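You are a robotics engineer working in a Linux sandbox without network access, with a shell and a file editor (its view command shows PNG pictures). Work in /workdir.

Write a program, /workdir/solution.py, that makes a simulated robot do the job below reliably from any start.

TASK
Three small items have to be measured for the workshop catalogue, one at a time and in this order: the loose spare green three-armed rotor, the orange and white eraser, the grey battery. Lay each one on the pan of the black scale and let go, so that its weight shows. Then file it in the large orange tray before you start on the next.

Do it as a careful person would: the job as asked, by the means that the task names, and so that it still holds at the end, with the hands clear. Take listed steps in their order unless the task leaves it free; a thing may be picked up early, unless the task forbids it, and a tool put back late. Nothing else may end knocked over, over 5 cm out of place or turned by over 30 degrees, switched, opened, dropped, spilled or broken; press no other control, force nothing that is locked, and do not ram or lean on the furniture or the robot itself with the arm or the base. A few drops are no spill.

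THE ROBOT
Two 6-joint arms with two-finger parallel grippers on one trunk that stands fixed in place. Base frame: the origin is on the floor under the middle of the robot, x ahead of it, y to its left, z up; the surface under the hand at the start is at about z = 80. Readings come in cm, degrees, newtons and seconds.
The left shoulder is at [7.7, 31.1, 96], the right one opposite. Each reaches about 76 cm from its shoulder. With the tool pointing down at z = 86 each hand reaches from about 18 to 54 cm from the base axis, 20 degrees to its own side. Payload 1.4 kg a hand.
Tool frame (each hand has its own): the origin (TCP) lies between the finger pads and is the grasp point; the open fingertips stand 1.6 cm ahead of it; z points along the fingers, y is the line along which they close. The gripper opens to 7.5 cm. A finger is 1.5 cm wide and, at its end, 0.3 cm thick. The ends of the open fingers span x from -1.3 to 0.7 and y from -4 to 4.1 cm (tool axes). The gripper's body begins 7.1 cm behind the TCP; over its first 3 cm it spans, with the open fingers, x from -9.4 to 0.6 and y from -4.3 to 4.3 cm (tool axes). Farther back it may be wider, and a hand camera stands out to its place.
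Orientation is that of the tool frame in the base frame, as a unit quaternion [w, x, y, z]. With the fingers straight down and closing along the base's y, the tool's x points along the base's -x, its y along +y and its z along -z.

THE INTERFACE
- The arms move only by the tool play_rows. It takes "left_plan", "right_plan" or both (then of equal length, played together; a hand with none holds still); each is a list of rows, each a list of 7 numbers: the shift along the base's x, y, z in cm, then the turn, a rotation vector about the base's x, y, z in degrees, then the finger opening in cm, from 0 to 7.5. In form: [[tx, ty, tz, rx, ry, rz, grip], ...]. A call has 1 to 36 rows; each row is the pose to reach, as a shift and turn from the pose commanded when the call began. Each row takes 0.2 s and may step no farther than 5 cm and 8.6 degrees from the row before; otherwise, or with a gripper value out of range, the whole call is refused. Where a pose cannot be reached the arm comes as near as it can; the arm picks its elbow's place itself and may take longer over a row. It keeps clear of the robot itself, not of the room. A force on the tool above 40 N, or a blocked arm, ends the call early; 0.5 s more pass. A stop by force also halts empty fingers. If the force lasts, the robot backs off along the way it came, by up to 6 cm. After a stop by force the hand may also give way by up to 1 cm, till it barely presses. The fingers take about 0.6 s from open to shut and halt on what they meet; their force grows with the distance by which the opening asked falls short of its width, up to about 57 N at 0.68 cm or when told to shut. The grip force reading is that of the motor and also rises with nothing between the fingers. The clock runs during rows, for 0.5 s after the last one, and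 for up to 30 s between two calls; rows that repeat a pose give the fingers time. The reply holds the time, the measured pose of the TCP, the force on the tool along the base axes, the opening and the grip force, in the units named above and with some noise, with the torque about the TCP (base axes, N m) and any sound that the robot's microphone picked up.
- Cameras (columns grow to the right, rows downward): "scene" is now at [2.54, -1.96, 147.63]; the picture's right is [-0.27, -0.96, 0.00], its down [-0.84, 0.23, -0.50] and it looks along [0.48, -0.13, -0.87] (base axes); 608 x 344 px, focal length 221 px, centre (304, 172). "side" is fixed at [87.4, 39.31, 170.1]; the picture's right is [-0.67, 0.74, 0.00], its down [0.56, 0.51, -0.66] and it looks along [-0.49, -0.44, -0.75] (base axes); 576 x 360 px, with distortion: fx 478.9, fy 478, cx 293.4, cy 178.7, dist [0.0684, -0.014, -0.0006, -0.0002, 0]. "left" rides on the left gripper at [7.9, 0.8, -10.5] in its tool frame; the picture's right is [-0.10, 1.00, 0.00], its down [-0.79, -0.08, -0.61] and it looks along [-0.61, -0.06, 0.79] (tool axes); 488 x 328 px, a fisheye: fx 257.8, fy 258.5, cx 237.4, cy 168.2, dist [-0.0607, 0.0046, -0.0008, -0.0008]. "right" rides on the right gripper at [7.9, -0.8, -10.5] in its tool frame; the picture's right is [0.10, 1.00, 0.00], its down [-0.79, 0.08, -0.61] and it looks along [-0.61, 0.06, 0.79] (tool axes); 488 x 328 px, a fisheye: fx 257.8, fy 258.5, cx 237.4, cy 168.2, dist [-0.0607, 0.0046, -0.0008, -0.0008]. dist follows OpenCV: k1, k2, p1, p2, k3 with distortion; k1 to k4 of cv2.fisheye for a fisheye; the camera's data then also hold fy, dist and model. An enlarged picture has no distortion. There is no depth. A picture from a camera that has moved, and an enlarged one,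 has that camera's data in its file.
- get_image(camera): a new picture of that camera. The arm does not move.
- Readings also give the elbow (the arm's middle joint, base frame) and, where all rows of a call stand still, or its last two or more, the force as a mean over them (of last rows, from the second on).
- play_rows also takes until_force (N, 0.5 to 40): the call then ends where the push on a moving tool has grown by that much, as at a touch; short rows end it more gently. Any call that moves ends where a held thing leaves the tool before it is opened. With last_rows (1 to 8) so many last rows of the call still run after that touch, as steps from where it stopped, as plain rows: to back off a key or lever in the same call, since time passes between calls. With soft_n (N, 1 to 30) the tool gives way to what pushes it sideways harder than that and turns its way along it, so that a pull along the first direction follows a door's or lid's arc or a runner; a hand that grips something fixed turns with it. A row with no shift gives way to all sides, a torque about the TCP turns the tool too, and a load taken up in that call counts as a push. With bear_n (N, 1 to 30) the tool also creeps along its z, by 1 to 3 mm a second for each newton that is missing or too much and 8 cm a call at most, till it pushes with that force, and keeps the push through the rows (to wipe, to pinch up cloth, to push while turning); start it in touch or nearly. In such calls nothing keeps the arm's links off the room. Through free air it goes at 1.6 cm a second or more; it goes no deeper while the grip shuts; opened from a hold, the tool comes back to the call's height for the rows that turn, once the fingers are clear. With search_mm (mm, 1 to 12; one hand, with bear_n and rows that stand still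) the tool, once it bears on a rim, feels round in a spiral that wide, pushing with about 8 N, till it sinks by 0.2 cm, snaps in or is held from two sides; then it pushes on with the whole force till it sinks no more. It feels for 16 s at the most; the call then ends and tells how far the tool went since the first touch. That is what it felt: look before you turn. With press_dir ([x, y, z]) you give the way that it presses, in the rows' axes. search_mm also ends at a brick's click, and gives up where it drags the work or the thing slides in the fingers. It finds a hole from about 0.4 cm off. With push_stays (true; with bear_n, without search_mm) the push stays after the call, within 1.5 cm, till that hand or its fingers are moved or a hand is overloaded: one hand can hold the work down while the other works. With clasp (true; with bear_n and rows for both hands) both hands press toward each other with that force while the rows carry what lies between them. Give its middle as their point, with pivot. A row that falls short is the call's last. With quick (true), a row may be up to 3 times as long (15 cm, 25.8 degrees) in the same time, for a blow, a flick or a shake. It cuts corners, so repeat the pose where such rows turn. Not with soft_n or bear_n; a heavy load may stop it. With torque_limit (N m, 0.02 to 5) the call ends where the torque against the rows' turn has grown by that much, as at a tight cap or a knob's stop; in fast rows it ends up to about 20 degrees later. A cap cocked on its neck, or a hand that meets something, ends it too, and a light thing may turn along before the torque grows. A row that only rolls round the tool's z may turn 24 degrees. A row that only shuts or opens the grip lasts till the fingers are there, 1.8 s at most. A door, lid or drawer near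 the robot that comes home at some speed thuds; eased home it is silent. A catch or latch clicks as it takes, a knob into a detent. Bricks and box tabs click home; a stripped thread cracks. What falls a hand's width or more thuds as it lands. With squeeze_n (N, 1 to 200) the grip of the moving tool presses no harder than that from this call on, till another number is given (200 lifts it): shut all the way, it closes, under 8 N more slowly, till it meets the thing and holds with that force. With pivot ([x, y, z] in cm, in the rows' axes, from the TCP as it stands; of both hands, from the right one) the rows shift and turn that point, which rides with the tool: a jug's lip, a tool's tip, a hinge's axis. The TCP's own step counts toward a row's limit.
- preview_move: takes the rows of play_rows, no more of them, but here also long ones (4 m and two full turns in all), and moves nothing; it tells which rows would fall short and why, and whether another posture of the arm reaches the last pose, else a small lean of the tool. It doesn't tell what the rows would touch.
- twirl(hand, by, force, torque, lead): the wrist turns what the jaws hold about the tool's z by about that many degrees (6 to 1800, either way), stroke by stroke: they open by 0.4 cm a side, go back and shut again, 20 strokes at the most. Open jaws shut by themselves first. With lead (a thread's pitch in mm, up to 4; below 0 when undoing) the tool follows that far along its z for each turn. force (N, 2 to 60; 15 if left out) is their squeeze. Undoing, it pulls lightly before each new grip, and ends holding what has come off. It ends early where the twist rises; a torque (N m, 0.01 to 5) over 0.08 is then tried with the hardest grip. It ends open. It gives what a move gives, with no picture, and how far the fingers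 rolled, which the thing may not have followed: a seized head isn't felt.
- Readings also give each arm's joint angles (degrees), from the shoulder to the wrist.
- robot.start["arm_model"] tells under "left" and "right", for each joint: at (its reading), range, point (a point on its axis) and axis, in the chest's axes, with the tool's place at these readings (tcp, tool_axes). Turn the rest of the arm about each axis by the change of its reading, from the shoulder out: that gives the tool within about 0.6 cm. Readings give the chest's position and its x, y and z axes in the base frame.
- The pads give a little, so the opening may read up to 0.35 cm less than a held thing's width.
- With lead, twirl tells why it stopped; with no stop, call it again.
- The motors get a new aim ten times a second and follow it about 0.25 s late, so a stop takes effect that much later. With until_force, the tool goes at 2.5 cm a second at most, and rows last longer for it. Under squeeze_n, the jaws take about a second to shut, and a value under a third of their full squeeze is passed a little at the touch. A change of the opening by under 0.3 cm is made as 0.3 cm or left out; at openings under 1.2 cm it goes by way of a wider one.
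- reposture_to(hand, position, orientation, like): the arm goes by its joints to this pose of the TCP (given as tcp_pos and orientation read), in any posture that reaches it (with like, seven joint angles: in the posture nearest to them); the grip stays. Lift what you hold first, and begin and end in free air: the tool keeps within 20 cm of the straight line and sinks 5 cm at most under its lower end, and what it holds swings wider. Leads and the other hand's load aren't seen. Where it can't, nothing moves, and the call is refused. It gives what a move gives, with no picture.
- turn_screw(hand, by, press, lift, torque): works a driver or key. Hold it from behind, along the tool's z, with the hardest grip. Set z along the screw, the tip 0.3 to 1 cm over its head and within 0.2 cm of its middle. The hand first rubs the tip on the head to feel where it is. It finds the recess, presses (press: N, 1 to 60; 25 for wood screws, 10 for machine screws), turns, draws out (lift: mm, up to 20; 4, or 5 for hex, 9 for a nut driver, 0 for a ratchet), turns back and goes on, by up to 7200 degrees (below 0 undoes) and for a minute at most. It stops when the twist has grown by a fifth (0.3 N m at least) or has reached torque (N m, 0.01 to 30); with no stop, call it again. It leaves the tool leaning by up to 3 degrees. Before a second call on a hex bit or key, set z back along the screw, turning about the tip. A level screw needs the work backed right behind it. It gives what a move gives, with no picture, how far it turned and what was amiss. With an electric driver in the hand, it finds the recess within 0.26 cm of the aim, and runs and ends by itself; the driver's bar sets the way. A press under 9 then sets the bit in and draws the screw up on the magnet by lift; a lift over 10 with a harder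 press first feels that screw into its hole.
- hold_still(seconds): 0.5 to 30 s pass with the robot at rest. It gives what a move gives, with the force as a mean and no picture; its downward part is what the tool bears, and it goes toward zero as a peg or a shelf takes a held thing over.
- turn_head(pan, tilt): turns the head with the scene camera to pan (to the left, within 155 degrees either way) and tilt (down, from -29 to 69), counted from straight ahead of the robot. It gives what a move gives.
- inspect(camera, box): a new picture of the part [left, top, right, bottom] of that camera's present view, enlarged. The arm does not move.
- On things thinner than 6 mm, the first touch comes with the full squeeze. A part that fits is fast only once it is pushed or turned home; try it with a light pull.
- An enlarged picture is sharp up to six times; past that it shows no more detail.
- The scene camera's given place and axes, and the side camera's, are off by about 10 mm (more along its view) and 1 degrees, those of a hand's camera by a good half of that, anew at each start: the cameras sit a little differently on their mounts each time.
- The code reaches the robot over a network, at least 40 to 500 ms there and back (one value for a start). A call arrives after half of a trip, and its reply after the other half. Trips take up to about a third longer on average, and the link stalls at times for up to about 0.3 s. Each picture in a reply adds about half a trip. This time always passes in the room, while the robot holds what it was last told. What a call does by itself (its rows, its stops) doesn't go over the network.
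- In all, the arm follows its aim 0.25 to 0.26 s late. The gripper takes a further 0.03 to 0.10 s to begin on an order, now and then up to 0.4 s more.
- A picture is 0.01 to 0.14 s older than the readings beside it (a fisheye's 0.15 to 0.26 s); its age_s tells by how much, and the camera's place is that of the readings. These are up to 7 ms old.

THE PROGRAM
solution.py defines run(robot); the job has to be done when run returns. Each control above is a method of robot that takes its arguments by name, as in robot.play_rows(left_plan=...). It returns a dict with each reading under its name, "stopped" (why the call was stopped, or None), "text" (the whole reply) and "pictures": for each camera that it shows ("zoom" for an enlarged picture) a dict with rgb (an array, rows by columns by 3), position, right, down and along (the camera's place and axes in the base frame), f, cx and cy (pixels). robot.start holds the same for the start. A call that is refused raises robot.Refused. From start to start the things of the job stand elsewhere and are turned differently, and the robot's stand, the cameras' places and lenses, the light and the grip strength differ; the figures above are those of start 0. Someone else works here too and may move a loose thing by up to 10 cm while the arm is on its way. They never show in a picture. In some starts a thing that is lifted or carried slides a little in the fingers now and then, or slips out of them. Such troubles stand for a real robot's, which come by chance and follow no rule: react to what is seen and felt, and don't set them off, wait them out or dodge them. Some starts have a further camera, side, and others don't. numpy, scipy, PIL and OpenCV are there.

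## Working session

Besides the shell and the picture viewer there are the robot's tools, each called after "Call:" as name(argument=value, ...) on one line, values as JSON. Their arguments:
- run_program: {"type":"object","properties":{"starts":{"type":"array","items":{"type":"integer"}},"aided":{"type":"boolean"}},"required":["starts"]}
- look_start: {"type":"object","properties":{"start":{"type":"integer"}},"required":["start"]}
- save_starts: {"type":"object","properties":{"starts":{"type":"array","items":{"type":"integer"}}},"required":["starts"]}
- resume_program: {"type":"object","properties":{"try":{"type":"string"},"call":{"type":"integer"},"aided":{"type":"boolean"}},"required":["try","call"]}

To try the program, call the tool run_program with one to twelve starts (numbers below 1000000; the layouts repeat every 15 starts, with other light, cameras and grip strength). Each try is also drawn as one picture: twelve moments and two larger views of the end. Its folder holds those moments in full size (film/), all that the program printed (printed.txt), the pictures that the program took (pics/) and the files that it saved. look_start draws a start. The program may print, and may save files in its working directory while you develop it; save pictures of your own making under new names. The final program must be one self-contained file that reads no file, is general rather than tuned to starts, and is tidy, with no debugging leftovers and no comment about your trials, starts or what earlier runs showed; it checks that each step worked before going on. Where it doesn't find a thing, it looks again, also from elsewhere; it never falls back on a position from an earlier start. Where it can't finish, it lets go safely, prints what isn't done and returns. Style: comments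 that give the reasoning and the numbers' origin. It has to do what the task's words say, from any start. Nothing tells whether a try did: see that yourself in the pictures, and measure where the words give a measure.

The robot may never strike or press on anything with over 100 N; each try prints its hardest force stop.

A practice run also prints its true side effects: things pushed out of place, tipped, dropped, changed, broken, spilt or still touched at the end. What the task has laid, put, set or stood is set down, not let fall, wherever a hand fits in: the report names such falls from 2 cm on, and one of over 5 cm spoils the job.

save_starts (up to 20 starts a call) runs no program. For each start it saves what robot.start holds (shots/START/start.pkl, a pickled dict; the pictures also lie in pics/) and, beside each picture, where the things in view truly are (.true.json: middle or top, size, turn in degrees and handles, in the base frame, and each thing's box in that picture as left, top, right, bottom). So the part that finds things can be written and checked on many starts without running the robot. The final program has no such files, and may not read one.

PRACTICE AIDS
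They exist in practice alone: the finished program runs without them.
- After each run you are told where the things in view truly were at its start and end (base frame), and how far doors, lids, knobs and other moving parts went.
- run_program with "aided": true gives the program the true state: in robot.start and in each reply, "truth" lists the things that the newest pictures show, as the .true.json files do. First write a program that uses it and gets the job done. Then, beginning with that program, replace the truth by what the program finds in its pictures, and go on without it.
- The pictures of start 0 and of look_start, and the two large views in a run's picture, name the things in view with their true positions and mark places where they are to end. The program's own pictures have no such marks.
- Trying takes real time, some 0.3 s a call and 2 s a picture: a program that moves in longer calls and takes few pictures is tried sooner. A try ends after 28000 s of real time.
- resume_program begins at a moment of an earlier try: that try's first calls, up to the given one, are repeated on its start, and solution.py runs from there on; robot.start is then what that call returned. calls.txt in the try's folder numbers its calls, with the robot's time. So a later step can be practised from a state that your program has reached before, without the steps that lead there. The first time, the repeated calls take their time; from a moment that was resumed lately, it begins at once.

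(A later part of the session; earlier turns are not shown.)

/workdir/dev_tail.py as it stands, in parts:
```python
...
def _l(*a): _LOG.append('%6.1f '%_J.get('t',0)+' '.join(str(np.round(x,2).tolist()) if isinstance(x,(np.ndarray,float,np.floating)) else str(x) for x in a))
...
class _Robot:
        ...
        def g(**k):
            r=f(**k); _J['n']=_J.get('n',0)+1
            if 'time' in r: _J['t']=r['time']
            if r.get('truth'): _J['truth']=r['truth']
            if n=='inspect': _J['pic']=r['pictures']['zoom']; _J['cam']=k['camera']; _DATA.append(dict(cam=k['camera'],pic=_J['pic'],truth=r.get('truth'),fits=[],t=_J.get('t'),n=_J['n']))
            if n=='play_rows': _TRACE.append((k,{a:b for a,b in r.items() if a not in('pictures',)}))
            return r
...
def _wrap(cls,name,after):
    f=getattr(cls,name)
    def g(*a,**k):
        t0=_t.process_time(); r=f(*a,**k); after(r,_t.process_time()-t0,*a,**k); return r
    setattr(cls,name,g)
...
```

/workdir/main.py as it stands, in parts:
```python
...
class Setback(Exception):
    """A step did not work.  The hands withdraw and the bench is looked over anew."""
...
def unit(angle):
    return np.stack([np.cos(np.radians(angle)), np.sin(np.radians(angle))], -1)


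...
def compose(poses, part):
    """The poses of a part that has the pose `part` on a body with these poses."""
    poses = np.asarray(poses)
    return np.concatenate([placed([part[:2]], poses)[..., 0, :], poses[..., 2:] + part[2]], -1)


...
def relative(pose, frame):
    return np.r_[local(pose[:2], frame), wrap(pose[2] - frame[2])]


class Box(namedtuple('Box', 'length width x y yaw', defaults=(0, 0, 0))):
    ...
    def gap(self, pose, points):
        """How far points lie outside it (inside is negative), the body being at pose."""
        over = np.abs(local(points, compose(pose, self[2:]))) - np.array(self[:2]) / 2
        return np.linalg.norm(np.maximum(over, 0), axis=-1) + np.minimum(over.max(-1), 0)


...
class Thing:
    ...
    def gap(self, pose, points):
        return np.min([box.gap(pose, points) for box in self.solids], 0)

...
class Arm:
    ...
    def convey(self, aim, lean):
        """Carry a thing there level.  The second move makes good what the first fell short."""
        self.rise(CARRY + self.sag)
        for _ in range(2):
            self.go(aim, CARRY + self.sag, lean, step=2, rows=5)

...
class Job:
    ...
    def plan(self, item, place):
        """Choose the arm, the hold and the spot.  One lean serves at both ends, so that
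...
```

```bash
cd /workdir && sed -i 's/The fingertips are 0.08 over the lens.s axis, and the ground ahead lies beyond them./The fingertips lie 0.07 above the optical axis, and the ground under them higher still./' main.py && awk 'length>100 {print FILENAME": "FNR": "$0}' main.py; cat > moved_tail.py <<'E'

# ======== development: the place is not where the plan had it; a carry has to be undone
_M=dict(n=0)
_lay=Job.lay
def _lay2(s,item,plan,place):
    if 'rng' not in _M: _M['rng']=np.random.default_rng(int(abs(s.robot.start['right_tcp_pos'][0]*1000))); _M['undo']=_M['rng'].integers(1,7)
    _M['n']+=1; g=_M['rng']
    if _M['n']==_M['undo']:
        plan.arm.convey(compose(plan.spot,plan.hold),plan.lean); raise Setback('simulated: cannot lay')
    old=s.poses[place]; new=old+np.r_[g.uniform(4,10)*unit(g.uniform(60,300)),g.uniform(-15,15)]
    _l('   FAKE',place.name,old,'->',new)
    for t,p in list(s.poses.items()):
        if t is place or place.gap(old,p[:2])<0 and t is not item: s.poses[t]=compose(new,relative(p,old))
    return _lay(s,item,plan._replace(spot=compose(new,relative(plan.spot,old))),place)
Job.lay=_lay2
_wrap(Job,'has_moved',lambda r,dt,s,p:_l('   has_moved',r,s.poses[p]))
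E
cat main.py dev_tail.py moved_tail.py > solution.py && python3 -c "import solution"
```

```text
(no output)
```

Call:
run_program(starts=[47,52,54,56], aided=true)

```text
start 47: the program ran to its end; ended at 568 s after 417 calls; force stops 0; side effects: none; picture: runs/012_start47/film.png
truly, at the start (base frame, cm): spare printed rotor without magnets middle [41.9, 16.7, 80.5], turned -21.0 degrees; bench scale pan top [37.3, -10.7, 81.8], turned -90.0 degrees; orange block tray top [36.4, -45.3, 80.2], turned -64.0 degrees; eraser middle [32.2, 6.3, 80.6], turned -81.0 degrees; grey battery middle [24.7, 13.8, 80.5], turned 83.0 degrees; bench scale tare button middle [26.9, -16.2, 81.9], slid to -0.0 (shut 0.0, open 0.2); bench scale middle [35.5, -10.7, 80.9], turned -90.0 degrees; pencil middle [47.8, 44.5, 80.4], turned -85.0 degrees; yellow release key middle [58.6, -11.1, 83.8], slid to -0.0 (shut 0.0, open 0.5); green lever middle [60.0, -30.0, 85.8], turned to -0.0 degrees (shut 0.0, open 360.0); medium rail middle [60.0, -21.0, 81.8], turned -90.0 degrees; orange block tray middle [36.4, -45.3, 80.8], turned -64.0 degrees; start tile middle [60.0, -12.0, 82.5], turned -90.0 degrees; ball lift middle [60.0, -30.1, 85.6], turned -90.0 degrees; riser block middle [60.0, -12.0, 80.6], turned -150.0 degrees; blue ball middle [54.3, -0.2, 81.1], turned -90.0 degrees
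truly, at the end (base frame, cm): spare printed rotor without magnets middle [38.4, -46.2, 80.7], turned -89.0 degrees; bench scale pan top [37.3, -10.7, 81.8], turned -90.0 degrees; orange block tray top [36.4, -45.3, 80.2], turned -64.0 degrees; eraser middle [34.7, -39.6, 80.8], turned -179.0 degrees; grey battery middle [33.7, -43.3, 80.7], turned -29.0 degrees; orange block tray middle [36.4, -45.3, 80.8], turned -64.0 degrees; pencil middle [47.8, 44.5, 80.4], turned -85.0 degrees; catch tile middle [60.0, -54.0, 88.6], turned -90.0 degrees; riser block middle [60.0, -54.0, 87.6], turned -30.0 degrees; riser block middle [60.0, -54.0, 86.6], turned -90.0 degrees; riser block middle [60.0, -54.0, 85.6], turned -90.0 degrees; long rail middle [60.0, -42.0, 89.1], turned -90.0 degrees; riser block middle [60.0, -54.0, 84.6], turned -90.0 degrees; riser block middle [60.0, -54.0, 83.6], turned -30.0 degrees; riser block middle [60.0, -54.0, 82.6], turned -30.0 degrees; riser block middle [60.0, -54.0, 81.6], turned 90.0 degrees
truly, parts that move: bench scale tare button slides from 0 (shut) to 2 (open) mm: -0 at the start, -0 to -0 on the way, -0 at the end; yellow release key slides from 0 (shut) to 5 (open) mm: -0 at the start, -0 to -0 on the way, -0 at the end; green lever turns from 0 (shut) to 360 (open) degrees: -0 at the start, -0 to -0 on the way, -0 at the end; test key slides from 0 (shut) to 3 (open) mm: -0 at the start, -0 to -0 on the way, -0 at the end; red release key slides from 0 (shut) to 5 (open) mm: -0 at the start, -0 to -0 on the way, -0 at the end
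Looking again: simulated: cannot lay.
Looking again: the rotor could not be brought to the tray.
All three items are weighed and filed.

start 52: the program ran to its end; ended at 667 s after 420 calls; force stops 0; side effects: none; picture: runs/012_start52/film.png
truly, at the start (base frame, cm): spare printed rotor without magnets middle [53.2, 18.5, 80.5], turned -49.0 degrees; bench scale pan top [47.3, 1.8, 81.8], turned -90.0 degrees; orange block tray top [54.9, -23.8, 80.2], turned 2.0 degrees; eraser middle [42.3, 15.5, 80.6], turned -53.0 degrees; grey battery middle [34.9, 17.9, 80.5], turned 0.0 degrees; bench scale tare button middle [36.9, -3.7, 81.9], slid to -0.0 (shut 0.0, open 0.2); bench scale middle [45.5, 1.8, 80.9], turned -90.0 degrees; orange battery middle [62.6, 29.1, 80.7], turned -86.0 degrees; orange block tray middle [54.9, -23.8, 80.8], turned 2.0 degrees; yellow battery tray middle [64.5, 26.8, 80.5], turned -84.0 degrees; blue ball middle [64.3, 12.3, 81.1], turned -90.0 degrees; orange battery middle [65.8, 29.1, 80.7], turned -98.0 degrees; wooden ball dish middle [65.5, 13.8, 81.1], turned -90.0 degrees; silver ball middle [66.4, 15.2, 81.1], turned -90.0 degrees; red ball middle [66.9, 12.5, 81.1], turned -90.0 degrees; yellow release key middle [68.6, -1.1, 83.8], slid to -0.0 (shut 0.0, open 0.5)
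truly, at the end (base frame, cm): spare printed rotor without magnets middle [49.2, -23.1, 80.7], turned -59.0 degrees; bench scale pan top [47.3, 1.8, 81.8], turned -90.0 degrees; orange block tray top [55.0, -23.3, 80.2], turned 2.0 degrees; eraser middle [59.3, -24.1, 80.8], turned 3.0 degrees; grey battery middle [51.5, -19.8, 80.7], turned 1.0 degrees; pencil middle [57.8, 54.5, 80.4], turned -85.0 degrees; orange block tray middle [55.0, -23.3, 80.8], turned 2.0 degrees
truly, parts that move: bench scale tare button slides from 0 (shut) to 2 (open) mm: -0 at the start, -0 to -0 on the way, -0 at the end; yellow release key slides from 0 (shut) to 5 (open) mm: -0 at the start, -0 to -0 on the way, -0 at the end; red release key slides from 0 (shut) to 5 (open) mm: -0 at the start, -0 to -0 on the way, -0 at the end; test key slides from 0 (shut) to 3 (open) mm: -0 at the start, -0 to -0 on the way, -0 at the end; green lever turns from 0 (shut) to 360 (open) degrees: -0 at the start, -0 to -0 on the way, -0 at the end; lift switch slides from 0 (shut) to 5 (open) mm: 0 at the start, 0 to 0 on the way, 0 at the end
Looking again: simulated: cannot lay.
All three items are weighed and filed.

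start 54: the program ran to its end; ended at 627 s after 506 calls; force stops 0; side effects: none; picture: runs/012_start54/film.png
truly, at the start (base frame, cm): spare printed rotor without magnets middle [46.4, 23.9, 80.5], turned 131.0 degrees; bench scale pan top [42.3, 3.3, 81.8], turned -90.0 degrees; orange block tray top [46.5, -29.7, 80.2], turned 120.0 degrees; eraser middle [31.9, 22.1, 80.6], turned 140.0 degrees; grey battery middle [36.0, 31.7, 80.5], turned 152.0 degrees; bench scale tare button middle [31.9, -2.2, 81.9], slid to -0.0 (shut 0.0, open 0.2); bench scale middle [40.5, 3.3, 80.9], turned -90.0 degrees; orange battery middle [57.7, 30.6, 80.7], turned -86.0 degrees; yellow battery tray middle [59.5, 28.3, 80.5], turned -84.0 degrees; orange battery middle [60.8, 30.6, 80.7], turned -98.0 degrees; wooden ball dish middle [60.5, 15.3, 81.1], turned -90.0 degrees; pencil middle [52.8, 49.5, 80.4], turned -85.0 degrees; orange block tray middle [46.5, -29.7, 80.8], turned 120.0 degrees; test key middle [70.8, 23.0, 81.8], slid to -0.0 (shut 0.0, open 0.3); battery tester middle [71.5, 25.0, 80.8], turned -82.0 degrees; start tile middle [65.0, -7.0, 82.5], turned -90.0 degrees
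truly, at the end (base frame, cm): spare printed rotor without magnets middle [47.2, -34.1, 80.7], turned 61.0 degrees; bench scale pan top [42.3, 3.3, 81.8], turned -90.0 degrees; orange block tray top [46.2, -29.8, 80.2], turned 121.0 degrees; eraser middle [44.4, -25.8, 80.8], turned -147.0 degrees; grey battery middle [48.6, -28.5, 80.7], turned 166.0 degrees; pencil middle [52.8, 49.5, 80.4], turned -85.0 degrees; orange block tray middle [46.2, -29.8, 80.8], turned 121.0 degrees; catch tile middle [65.0, -49.0, 88.6], turned -90.0 degrees; riser block middle [65.0, -49.0, 87.6], turned -30.0 degrees; riser block middle [65.0, -49.0, 86.6], turned -90.0 degrees; riser block middle [65.0, -49.0, 85.6], turned -90.0 degrees; riser block middle [65.0, -49.0, 84.6], turned -90.0 degrees; red release key middle [63.1, -62.1, 83.3], slid to -0.0 (shut 0.0, open 0.5); riser block middle [65.0, -49.0, 83.6], turned -30.0 degrees; orange battery middle [57.7, 30.6, 80.7], turned -86.0 degrees; riser block middle [65.0, -49.0, 82.6], turned -30.0 degrees
truly, parts that move: bench scale tare button slides from 0 (shut) to 2 (open) mm: -0 at the start, -0 to -0 on the way, -0 at the end; test key slides from 0 (shut) to 3 (open) mm: -0 at the start, -0 to -0 on the way, -0 at the end; green lever turns from 0 (shut) to 360 (open) degrees: -0 at the start, -0 to -0 on the way, -0 at the end; red release key slides from 0 (shut) to 5 (open) mm: -0 at the start, -0 to -0 on the way, -0 at the end; yellow release key slides from 0 (shut) to 5 (open) mm: -0 at the start, -0 to -0 on the way, -0 at the end; teal release key slides from 0 (shut) to 5 (open) mm: -0 at the start, -0 to -0 on the way, -0 at the end
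Looking again: the fingers did not get round the rotor.
Looking again: simulated: cannot lay.
All three items are weighed and filed.

start 56: the program ran to its end; ended at 648 s after 454 calls; force stops 0; side effects: none; picture: runs/012_start56/film.png
truly, at the start (base frame, cm): spare printed rotor without magnets middle [36.8, 26.6, 80.5], turned 85.0 degrees; bench scale pan top [40.5, 0.0, 81.8], turned -90.0 degrees; orange block tray top [36.0, -23.4, 80.2], turned 140.0 degrees; eraser middle [35.4, 13.8, 80.6], turned 166.0 degrees; grey battery middle [46.3, 26.5, 80.5], turned 9.0 degrees; bench scale tare button middle [30.1, -5.5, 81.9], slid to -0.0 (shut 0.0, open 0.2); bench scale middle [38.7, 0.0, 80.9], turned -90.0 degrees; orange block tray middle [36.0, -23.4, 80.8], turned 140.0 degrees; orange battery middle [55.9, 27.3, 80.7], turned -86.0 degrees; yellow battery tray middle [57.7, 25.0, 80.5], turned -84.0 degrees; orange battery middle [59.0, 27.3, 80.7], turned -98.0 degrees; blue ball middle [57.5, 10.5, 81.1], turned -90.0 degrees; yellow release key middle [58.6, -6.1, 83.8], slid to -0.0 (shut 0.0, open 0.5); wooden ball dish middle [58.7, 12.0, 81.1], turned -90.0 degrees; silver ball middle [59.6, 13.4, 81.1], turned -90.0 degrees; pencil middle [47.8, 49.5, 80.4], turned -85.0 degrees
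truly, at the end (base frame, cm): spare printed rotor without magnets middle [30.0, -22.1, 80.7], turned 16.0 degrees; bench scale pan top [40.5, 0.0, 81.8], turned -90.0 degrees; orange block tray top [36.0, -23.4, 80.2], turned 140.0 degrees; eraser middle [36.4, -26.8, 80.8], turned -178.0 degrees; grey battery middle [33.8, -20.0, 80.7], turned 31.0 degrees; pencil middle [47.8, 49.5, 80.4], turned -85.0 degrees; orange block tray middle [36.0, -23.4, 80.8], turned 140.0 degrees; catch tile middle [60.0, -49.0, 88.6], turned -90.0 degrees; riser block middle [60.0, -49.0, 87.6], turned -30.0 degrees; riser block middle [60.0, -49.0, 86.6], turned -90.0 degrees; riser block middle [60.0, -49.0, 85.6], turned -90.0 degrees; riser block middle [60.0, -49.0, 84.6], turned -90.0 degrees; riser block middle [60.0, -49.0, 83.6], turned -30.0 degrees; red release key middle [58.1, -62.1, 83.3], slid to -0.0 (shut 0.0, open 0.5); riser block middle [60.0, -49.0, 82.6], turned -30.0 degrees; riser block middle [60.0, -49.0, 81.6], turned 90.0 degrees
truly, parts that move: bench scale tare button slides from 0 (shut) to 2 (open) mm: -0 at the start, -0 to -0 on the way, -0 at the end; yellow release key slides from 0 (shut) to 5 (open) mm: -0 at the start, -0 to -0 on the way, -0 at the end; green lever turns from 0 (shut) to 360 (open) degrees: -0 at the start, -0 to -0 on the way, -0 at the end; red release key slides from 0 (shut) to 5 (open) mm: -0 at the start, -0 to -0 on the way, -0 at the end; test key slides from 0 (shut) to 3 (open) mm: -0 at the start, -0 to -0 on the way, -0 at the end; tester bay contact spring slides from 0 (shut) to 2 (open) mm: -0 at the start, -0 to -0 on the way, -0 at the end
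Looking again: the rotor is not where it was expected.
Looking again: the rotor is gone from under the hand.
Looking again: the rotor is not where it was expected.
Looking again: simulated: cannot lay.
Looking again: the right arm stopped: stopped in row 5 (right hand): the held thing left the tool; the commanded pose is now the measured one.
All three items are weighed and filed.
```

```bash
cd /workdir && ls && wc -l main.py && cat main.py | sed -n 1,420p
```

```text
aided1.py
ana.py
blind_tail.py
build.sh
cl.py
dev_tail.py
er.pkl
er_data.py
fault_tail.py
kin.py
ld.py
main.py
main_v1.py
mont.py
moved_tail.py
pics
runs
sh.py
shots
solution.py
start0
summ.py
t1.py
t10.py
t11.py
t2.py
t3.py
t4.py
t5.py
t6.py
t7.py
t8.py
t9.py
tr1.py
tr2.py
tr3.py
v
vis.py
926 main.py
"""Weigh the rotor, the eraser and the battery in turn, and file each in the tray.

The work is a loop of look, decide, carry.  With both hands parked, the head camera
finds the scale, the tray and the items by their outlines; what it shows decides the
next move, so a thing that was pushed or has slipped is simply fetched from where it
now lies.  The hand's own camera guides the last centimetres of each grasp, and
heights are found by touch.

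Lengths are in cm and angles in degrees.  A pose is (x, y, yaw) in the base frame.
"""
from collections import Counter, namedtuple
from dataclasses import dataclass

import cv2
import numpy as np
from scipy.spatial.transform import Rotation

BENCH = 80.0    # height of the bench top, as given


class Setback(Exception):
    """A step did not work.  The hands withdraw and the bench is looked over anew."""


# ---------------------------------------------------------------- plane geometry

def unit(angle):
    return np.stack([np.cos(np.radians(angle)), np.sin(np.radians(angle))], -1)


def wrap(angle, period=360):
    return (angle + period / 2) % period - period / 2


def placed(points, poses):
    """Where points (m, 2) of a body are when it has these poses (..., 3)."""
    points, poses = np.asarray(points), np.asarray(poses)[..., None, :]
    ahead = unit(poses[..., 2])
    return poses[..., :2] + points[:, :1] * ahead + points[:, 1:] * ahead[..., ::-1] * [-1, 1]


def compose(poses, part):
    """The poses of a part that has the pose `part` on a body with these poses."""
    poses = np.asarray(poses)
    return np.concatenate([placed([part[:2]], poses)[..., 0, :], poses[..., 2:] + part[2]], -1)


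def local(points, pose):
    """Points (..., 2) in the frame of a body with this pose."""
    return (points - pose[:2]) @ unit(pose[2] + np.array([0, 90])).T


def relative(pose, frame):
    return np.r_[local(pose[:2], frame), wrap(pose[2] - frame[2])]


class Box(namedtuple('Box', 'length width x y yaw', defaults=(0, 0, 0))):
    """A rectangle on a body."""

    def corners(self):
        """Counterclockwise and closed, beginning with the side at -y."""
        signs = np.array([[-1, -1], [1, -1], [1, 1], [-1, 1], [-1, -1]])
        return placed(signs * self[:2] / 2, self[2:])

    def gap(self, pose, points):
        """How far points lie outside it (inside is negative), the body being at pose."""
        over = np.abs(local(points, compose(pose, self[2:]))) - np.array(self[:2]) / 2
        return np.linalg.norm(np.maximum(over, 0), axis=-1) + np.minimum(over.max(-1), 0)


# ---------------------------------------------------------------- seeing

GREEN, ORANGE, PALE, DARK, LIGHT, INK = range(6)      # the last two are for thin stripes


def enlarge(robot, camera, centre, extent):
    """A new picture of the pixels within extent of centre."""
    size = robot.start['pictures'][camera]['rgb'].shape[1::-1]
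    box = np.clip([np.subtract(centre, extent), np.add(centre, extent)], 0, size).astype(int)
    return robot.inspect(camera=camera, box=box.ravel().tolist())['pictures']['zoom']


class View:
    """An enlarged (hence distortion-free) picture, turned into colour cues."""

    def __init__(self, picture, mount=(0, 0)):
        self.axes = np.array([picture['right'], picture['down'], picture['along']])
        self.position = picture['position'] + np.asarray(mount) @ self.axes[:2]
        self.focal = picture['f']
        self.centre = np.array([picture['cx'], picture['cy']])
        # The cues are ratios or logarithms, so a step across an edge does not depend on
        # the light.  Each is scaled so that a plain edge of its kind is a step of 1.
        # The 10 grey levels that are added keep the grain in black areas from counting.
        rgb = cv2.GaussianBlur(picture['rgb'].astype(np.float32), (0, 0), 0.7) + 10
        red, green, blue = rgb.transpose(2, 0, 1)
        # Brightest to darkest channel, as a logarithm: under 0.25 for white and grey
        # things, about 0.8 for the wood.
        neutral = np.clip((0.6 - np.log(rgb.max(2) / rgb.min(2))) / 0.35, 0, 1)
        # A measure of hue, which a sheen leaves alone: 0.5 for orange, 0.38 for the wood.
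        hue = np.clip((red - green) / (np.abs(red - blue) + 30), 0, 1)
        cues = [(green - np.maximum(red, blue)) / 40,
                (1 - neutral) * (hue - 0.38) / 0.07,        # grey counts as the wood does
                neutral * np.log(blue / 55) / 0.5,          # colours count as the pan does
                -np.log(red) / 0.4,
                np.log(blue) / 0.3,
                -np.log(red) / 0.12]
        self.cues = np.pad(cues, ((0, 0), (1, 1), (1, 1)), constant_values=np.nan)

    def pixels(self, xy, z):
        rays = ((xy - self.position[:2]) @ self.axes[:, :2].T
                + (np.asarray(z) - self.position[2])[..., None] * self.axes[:, 2])
        return self.centre + self.focal * rays[..., :2] / np.maximum(rays[..., 2:], 0.1)

    def sample(self, cue, xy, z):
        """A cue's values at points in the room; NaN outside the picture."""
        last = np.array(self.cues.shape[:0:-1]) - 1
        index = np.clip(self.pixels(xy, z) + 1, 0, last).astype(int)
        return self.cues[cue, index[..., 1], index[..., 0]]


# A line of an outline.  Its cue is higher on its left than on its right.  The side of a
# body that faces the camera ends at the body's foot (low), any other at its top (high).
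Line = namedtuple('Line', 'corners cue low high')


@dataclass(eq=False)
class Thing:
    """Something that is found by its outline.  The first line is its clearest mark."""
    name: str
    lines: list
    solids: list        # boxes that it takes up
    period: float       # the turn after which it looks the same
    grid: float         # search step: at most half the width of its narrowest part
    mark: tuple         # middle of the first line's part, and a radius that lies outside it
    least: float        # lowest score that counts as found

    def __post_init__(self):
        rows = []
        for corners, cue, low, high in self.lines:
            for a, b in zip(np.array(corners[:-1]), np.array(corners[1:])):
                length = np.linalg.norm(b - a)
                normal = (b - a)[::-1] * [1, -1] / length
                # Corners are rounded, so the samples keep away from them.
                rows += [[*(a + share * (b - a)), *normal, cue, low, high]
                         for share in np.linspace(0.15, 0.85, max(5, int(length / 2)))]
        rows = np.array(rows)
        self.points, self.normals = rows[:, :2], rows[:, 2:4]
        self.cue, self.low, self.high = rows[:, 4].astype(int), rows[:, 5], rows[:, 6]
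        self.footprint = np.vstack([self.points] + [box.corners() for box in self.solids])

    def gap(self, pose, points):
        return np.min([box.gap(pose, points) for box in self.solids], 0)

    def close(self, poses, other, distance, angle):
        return ((np.linalg.norm(poses[..., :2] - other[:2], axis=-1) < distance)
                & (np.abs(wrap(poses[..., 2] - other[2], self.period)) < angle))

    def score(self, view, poses, floors, reach):
        """From 0 to 1, how much of the outline shows for each of these poses."""
        inward = np.where(self.cue >= LIGHT, 0, -1)[:, None]    # a stripe is sampled on its line
        inner, outer, beyond = (placed(self.points + k * reach * self.normals, poses)
                                for k in (inward, 1, 2))
        facing = ((outer - inner) * (view.position[:2] - inner)).sum(-1) > 0
        z = floors[:, None] + np.where(facing, self.low, self.high)
        around = np.maximum(view.sample(self.cue, outer, z), view.sample(self.cue, beyond, z))
        steps = np.clip(np.nan_to_num(view.sample(self.cue, inner, z) - around), 0, 1)
        return np.sqrt(steps.mean(1) * steps[:, self.cue == self.cue[0]].mean(1))

    def refine(self, view, pose, floor, slack):
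        """Narrow a rough pose down by averaging the best of ever closer trial poses.

        With slack the thing may also slide along the line of sight, which makes up for
        a camera that is higher or lower than it is read."""
        def scores(trials, reach):
            share = trials[:, 3:] / (view.position[2] - floor)
            xy = trials[:, :2] + share * (view.position[:2] - trials[:, :2])
            return self.score(view, np.c_[xy, trials[:, 2]], floor + trials[:, 3], reach)

        random = np.random.default_rng(0)
        best = np.r_[pose, 0]
        for spread in (1, 0.8, 0.6, 0.45, 0.35, 0.25):
            trials = best + spread * random.normal(size=(300, 4)) * [self.grid, self.grid, 7, slack]
            # Edges are blurred over about 0.2 cm, so samples go no nearer to them than that.
            order = np.argsort(-scores(trials, max(self.grid * spread, 0.22)))
            best = trials[order[:25]].mean(0)
        return scores(best[None], 0.8 * self.grid)[0], best[:3]

    def find(self, view, centre, radius, floor, expected=None, decoy=None, slack=0):
        """The best score and pose near centre.  floor(points) gives the ground's height."""
        def prior(poses):
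            # Things move by some 10 cm at most, seldom turn, and mostly stay where they are.
            bonus = np.zeros(poses.shape[:-1])
            if expected is not None:
                for distance, angle in ((13, 360), (13, 25), (3, 25)):
                    bonus += 0.06 * self.close(poses, expected, distance, angle)
            if decoy is not None:
                bonus -= self.close(poses, decoy, 1.5, 25)
            return bonus

        # Only places that stand out from their surroundings are worth turning it on.
        steps = np.arange(-radius, radius, self.grid)
        seeds = np.stack(np.meshgrid(steps, steps), -1).reshape(-1, 2) + centre[:2]
        z = floor(seeds) + self.high[0]
        middle = view.sample(self.cue[0], seeds, z)
        ring = seeds[:, None] + self.mark[2] * unit(np.arange(0, 360, 45))
        contrast = middle[:, None] - view.sample(self.cue[0], ring, z[:, None])
        seeds = seeds[(contrast > 0.5).sum(1) >= 3 if self.mark[2] else np.isfinite(middle)]
        if not len(seeds):
            return 0.0, None
        turned = [compose(np.c_[seeds, np.full(len(seeds), yaw)], [-self.mark[0], -self.mark[1], 0])
                  for yaw in range(0, self.period, 10)]
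        scores = [self.score(view, poses, floor(poses[:, :2]), self.grid) for poses in turned]
        poses, results = np.concatenate(turned), []
        scores = np.concatenate(scores) + prior(poses)
        # The grid is too coarse to rank close rivals, so the six best places are refined.
        for _ in range(6):
            rough = poses[scores.argmax()]
            scores[self.close(poses, rough, 2 * self.grid + 1, 360)] = -1
            score, pose = self.refine(view, rough, floor(rough[:2]), slack)
            results.append((score + prior(pose), pose))
        return max(results, key=lambda result: result[0])


@dataclass(eq=False)
class Item(Thing):
    width: float        # between the fingers
    holds: list         # poses of the hand on it, each with what it costs to choose it


@dataclass(eq=False)
class Place(Thing):
    area: Box           # where things are laid
    floor: float        # its height over the bench
    pull: float         # cost per cm that a thing is laid from the area's middle


def along(*offsets):
    """Holds across a straight item, from either end; the middle is best."""
    return [((x, 0, yaw), 0.9 * abs(x)) for x in offsets for yaw in (0, 180)]


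# The sizes are those of the things themselves.  Each `least` lies between the scores of
# the thing and of what is most like it on the bench.
ROTOR_ARMS = [Box(2.95, 0.7, *(2.275 * unit(yaw)), yaw) for yaw in (0, 120, 240)]
ROTOR = Item(
    'rotor', [Line(arm.corners()[:4], GREEN, 0, 0.9) for arm in ROTOR_ARMS], ROTOR_ARMS,
    period=120, grid=0.35, mark=(0, 0, 2), least=0.75, width=0.7,
    # Half way out on an arm, where the open fingers clear the other two.
    holds=[((*(2 * unit(yaw)), yaw + turn), 0) for yaw in (0, 120, 240) for turn in (0, 180)])

RUBBER = Box(2.2, 2.2, 2).corners()     # the eraser's bare white end
SLEEVE = Box(3.7, 2.2, -0.95).corners()
ERASER = Item(
    'eraser', [Line(RUBBER[:4], PALE, 0, 1.2), Line(RUBBER[3:], PALE, 1.2, 1.2),
               Line(SLEEVE[:2], ORANGE, 0, 1.2), Line(SLEEVE[2:4], ORANGE, 0, 1.2),
               # In the tray, orange on orange, only the white rim behind the sleeve and
               # the lettering on it tell which way it points.
               Line([(-3, -1.1), (-3, 1.1)], LIGHT, 1.2, 1.2),
               Line([(-2.4, 0), (0.5, 0), (-2.4, 0)], INK, 1.2, 1.2)],
    [Box(6.2, 2.2)], period=360, grid=0.45, mark=(2, 0, 2.2), least=0.8, width=2.2,
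    holds=along(0, -0.9, 0.9, -1.8, 1.8))

BATTERY = Item(
    'battery', [Line(Box(4.3, 1).corners(), PALE, 0.4, 0.8)], [Box(4.4, 1)],
    period=180, grid=0.4, mark=(0, 0, 1.3), least=0.88, width=1.0, holds=along(0, -0.9, 0.9))

ITEMS = (ROTOR, ERASER, BATTERY)

# The scale's x runs from its display to its maker's name.
READOUT = Box(2.7, 6, -8.5)
BUTTON = Box(2, 2, -8.6, -5.5)
LOGO = (8.8, 0, 90)     # white on black, and as large as the battery
SCALE = Place(
    'scale', [Line(Box(22, 17).corners(), DARK, 0, 1.8), Line(READOUT.corners(), PALE, 1.8, 1.8)],
    [Box(22, 17)], period=360, grid=1.0, mark=(0, 0, 16), least=0.65,
    area=Box(14, 14.6, 1.8), floor=1.8, pull=0.4)
DISPLAY = Thing(
    'display', [Line(Box(*READOUT[:2]).corners(), PALE, 0, 0)], [],
    period=180, grid=0.3, mark=(0, 2.3, 2), least=0.7)

# A sheen can wash the colour out of the tray's floor, so it is sought by its walls alone.
# Things are filed away from its middle, which leaves room for the next.
TRAY = Place(
    'tray', [Line(Box(20, 14).corners(), ORANGE, 0, 1.6)], [Box(20, 14)],
    period=180, grid=1.0, mark=(0, 0, 0), least=0.7,
    area=Box(19.4, 13.4), floor=0.2, pull=-0.25)


def floor_under(points, poses):
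    """The height of the bench, pan or tray floor under these points."""
    heights = np.full(np.shape(points)[:-1], BENCH)
    for place in (TRAY, SCALE):
        if place in poses:
            heights = np.where(place.gap(poses[place], points) < 0, BENCH + place.floor, heights)
    return heights


def flat(height):
    return lambda points: np.full(np.shape(points)[:-1], height)


def shows_weight(view, scale):
    """Whether the display shows a number other than 0, the only one to begin with a 0."""
    height = BENCH + SCALE.floor
    expected = compose(scale, READOUT[2:])
    score, pose = DISPLAY.find(view, expected, 4, flat(height), expected)
    if score < DISPLAY.least:
        return False
    pose[2] = expected[2] + wrap(pose[2] - expected[2], 180)
    # An upright copy of the display without its frame, at 20 pixels a centimetre.
    right, down = np.meshgrid(np.arange(-2.6, 2.6, 0.05), np.arange(-1.1, 1.1, 0.05))
    points = placed(-np.c_[down.ravel(), right.ravel()], pose)
    dark = np.nan_to_num(view.sample(DARK, points, height)).reshape(down.shape)
    ink = (dark > (np.median(dark) + np.percentile(dark, 97)) / 2).astype(np.uint8)
    contours = cv2.findContours(ink, cv2.RETR_LIST, cv2.CHAIN_APPROX_SIMPLE)[0]
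    # Digits are 1.4 cm tall, and only a 0 has a hole of over half that height.
    boxes = sorted(box for box in map(cv2.boundingRect, contours) if box[3] > 16)
    if not boxes:
        return False
    left, _, width, _ = boxes[0]
    return not any(box[0] + box[2] < left + width for box in boxes[1:])


# ---------------------------------------------------------------- the arms

TIP = np.array([-0.1, 0, 1.6])      # between the fingertips, in the tool frame
APEX = np.array([0.3, 0, 1.6])      # their corner that is uppermost in the hand's picture
LEANS = (15, 22, 29, 35)            # fingers tilted forward: more reach, but a lower camera
SQUEEZE = 25                        # N: ample for things of some 20 g, and mild on the eraser
CARRY = BENCH + 4.0                 # 2 cm clear of the scale and the tray's rim, and no higher


def attitude(yaw, lean):
    """Fingers down and leaning toward yaw, closing level and across that direction."""
    return Rotation.from_euler('yz', [180 - lean, yaw], degrees=True).as_matrix()


class Arm:
    """One arm.  Its joints are soft, so every move starts from where it is read to be."""

    def __init__(self, robot, side):
        self.robot, self.side = robot, side
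        self.reading = start = robot.start
        self.outward = 1 if side == 'left' else -1
        self.opening = float(np.clip(self.width(), 0, 7.5))
        self.parked = False
        self.origin = None              # where the thing in the hand was picked up
        self.mount = np.zeros(2)        # the camera's error, to the right and down in its picture
        self.sag = 0.4                  # by how much the fingertips are lower than they are read
        model = start['arm_model'][side]
        joints = [i for i, (low, high) in enumerate(model['range']) if high > low]
        chest, chest_axes = np.array(start['chest position']), np.array(start['chest axes'])
        self.rest = np.array(model['at'])[joints]
        # Some degrees short of each stop, and 20 short of a straight elbow.
        spare = [[5, 5, 20, 4, 5, 8], [-5, -5, -5, -4, -5, -8]]
        self.limits = np.array(model['range'])[joints].T + spare
        self.points = chest + np.array(model['point'])[joints] @ chest_axes
        self.axes = np.array(model['axis'])[joints] @ chest_axes
        self.axes /= np.linalg.norm(self.axes, axis=1)[:, None]
        self.rest_tcp = chest + np.array(model['tcp']) @ chest_axes
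        self.rest_tool = (np.array(model['tool_axes']) @ chest_axes).T
        self.shoulder = self.points[0, :2]

    # What it can reach

    def bearing(self, points):
        away = points[..., :2] - self.shoulder
        return np.degrees(np.arctan2(away[..., 1], away[..., 0]))

    def forward(self, angles):
        """The TCP, the tool's axes, and a point and the axis of each joint."""
        turn, shift, points, axes = np.eye(3), np.zeros(3), [], []
        joints = Rotation.from_rotvec(self.axes * (angles - self.rest)[:, None], degrees=True)
        for joint, point, axis in zip(joints.as_matrix(), self.points, self.axes):
            points.append(turn @ point + shift)
            axes.append(turn @ axis)
            shift = shift + turn @ (point - joint @ point)
            turn = turn @ joint
        return turn @ self.rest_tcp + shift, turn @ self.rest_tool, np.array(points), np.array(axes)

    def elbow(self, aim, height, lean):
        """The elbow's bend with the fingertips there (damped least squares), or None."""
        tool = attitude(aim[2], lean)
        tcp = np.r_[aim[:2], height] - tool @ TIP
        angles = self.rest.copy()
        angles[0] += (self.bearing(aim) - self.bearing(self.points[3])) * self.axes[0, 2]
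        angles[5] = 0
        for _ in range(14):
            at, turned, points, axes = self.forward(angles)
            # An error in attitude counts as on a lever of 20 cm, about the hand's length.
            error = np.r_[tcp - at, 20 * Rotation.from_matrix(tool @ turned.T).as_rotvec()]
            if np.linalg.norm(error) < 0.15:
                return angles[2]
            slope = np.vstack([np.cross(axes, at - points).T, 20 * axes.T])
            step = np.degrees(np.linalg.solve(slope.T @ slope + 0.5 * np.eye(6), slope.T @ error))
            angles = np.clip(angles + step * min(1, 40 / np.abs(step).max()), *self.limits)
        return None

    def strain(self, aims):
        """A quick cost for poses of the hand: far out or with a twisted wrist is worse."""
        twist = np.abs(wrap(aims[..., 2] - self.bearing(aims)))
        distance = np.linalg.norm(aims[..., :2] - self.shoulder, axis=-1)
        cost = twist / 90 + np.maximum(distance - 45, 0) / 10
        return np.where((twist > 108) | (distance > 66), np.inf, cost)

    def stretch(self, aim, heights, lean):
        """The cost of an elbow bent less than 50 degrees, which holds a height badly."""
        bends = [self.elbow(aim, height, lean) for height in heights]
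        return np.inf if None in bends else max(50 - min(bends), 0) / 10

    # What it reads and sees

    def tool(self):
        w, x, y, z = self.reading[self.side + '_orientation']
        tcp = np.array(self.reading[self.side + '_tcp_pos'])
        return tcp, Rotation.from_quat([x, y, z, w]).as_matrix()

    def tip(self):
        tcp, tool = self.tool()
        return tcp + tool @ TIP
```

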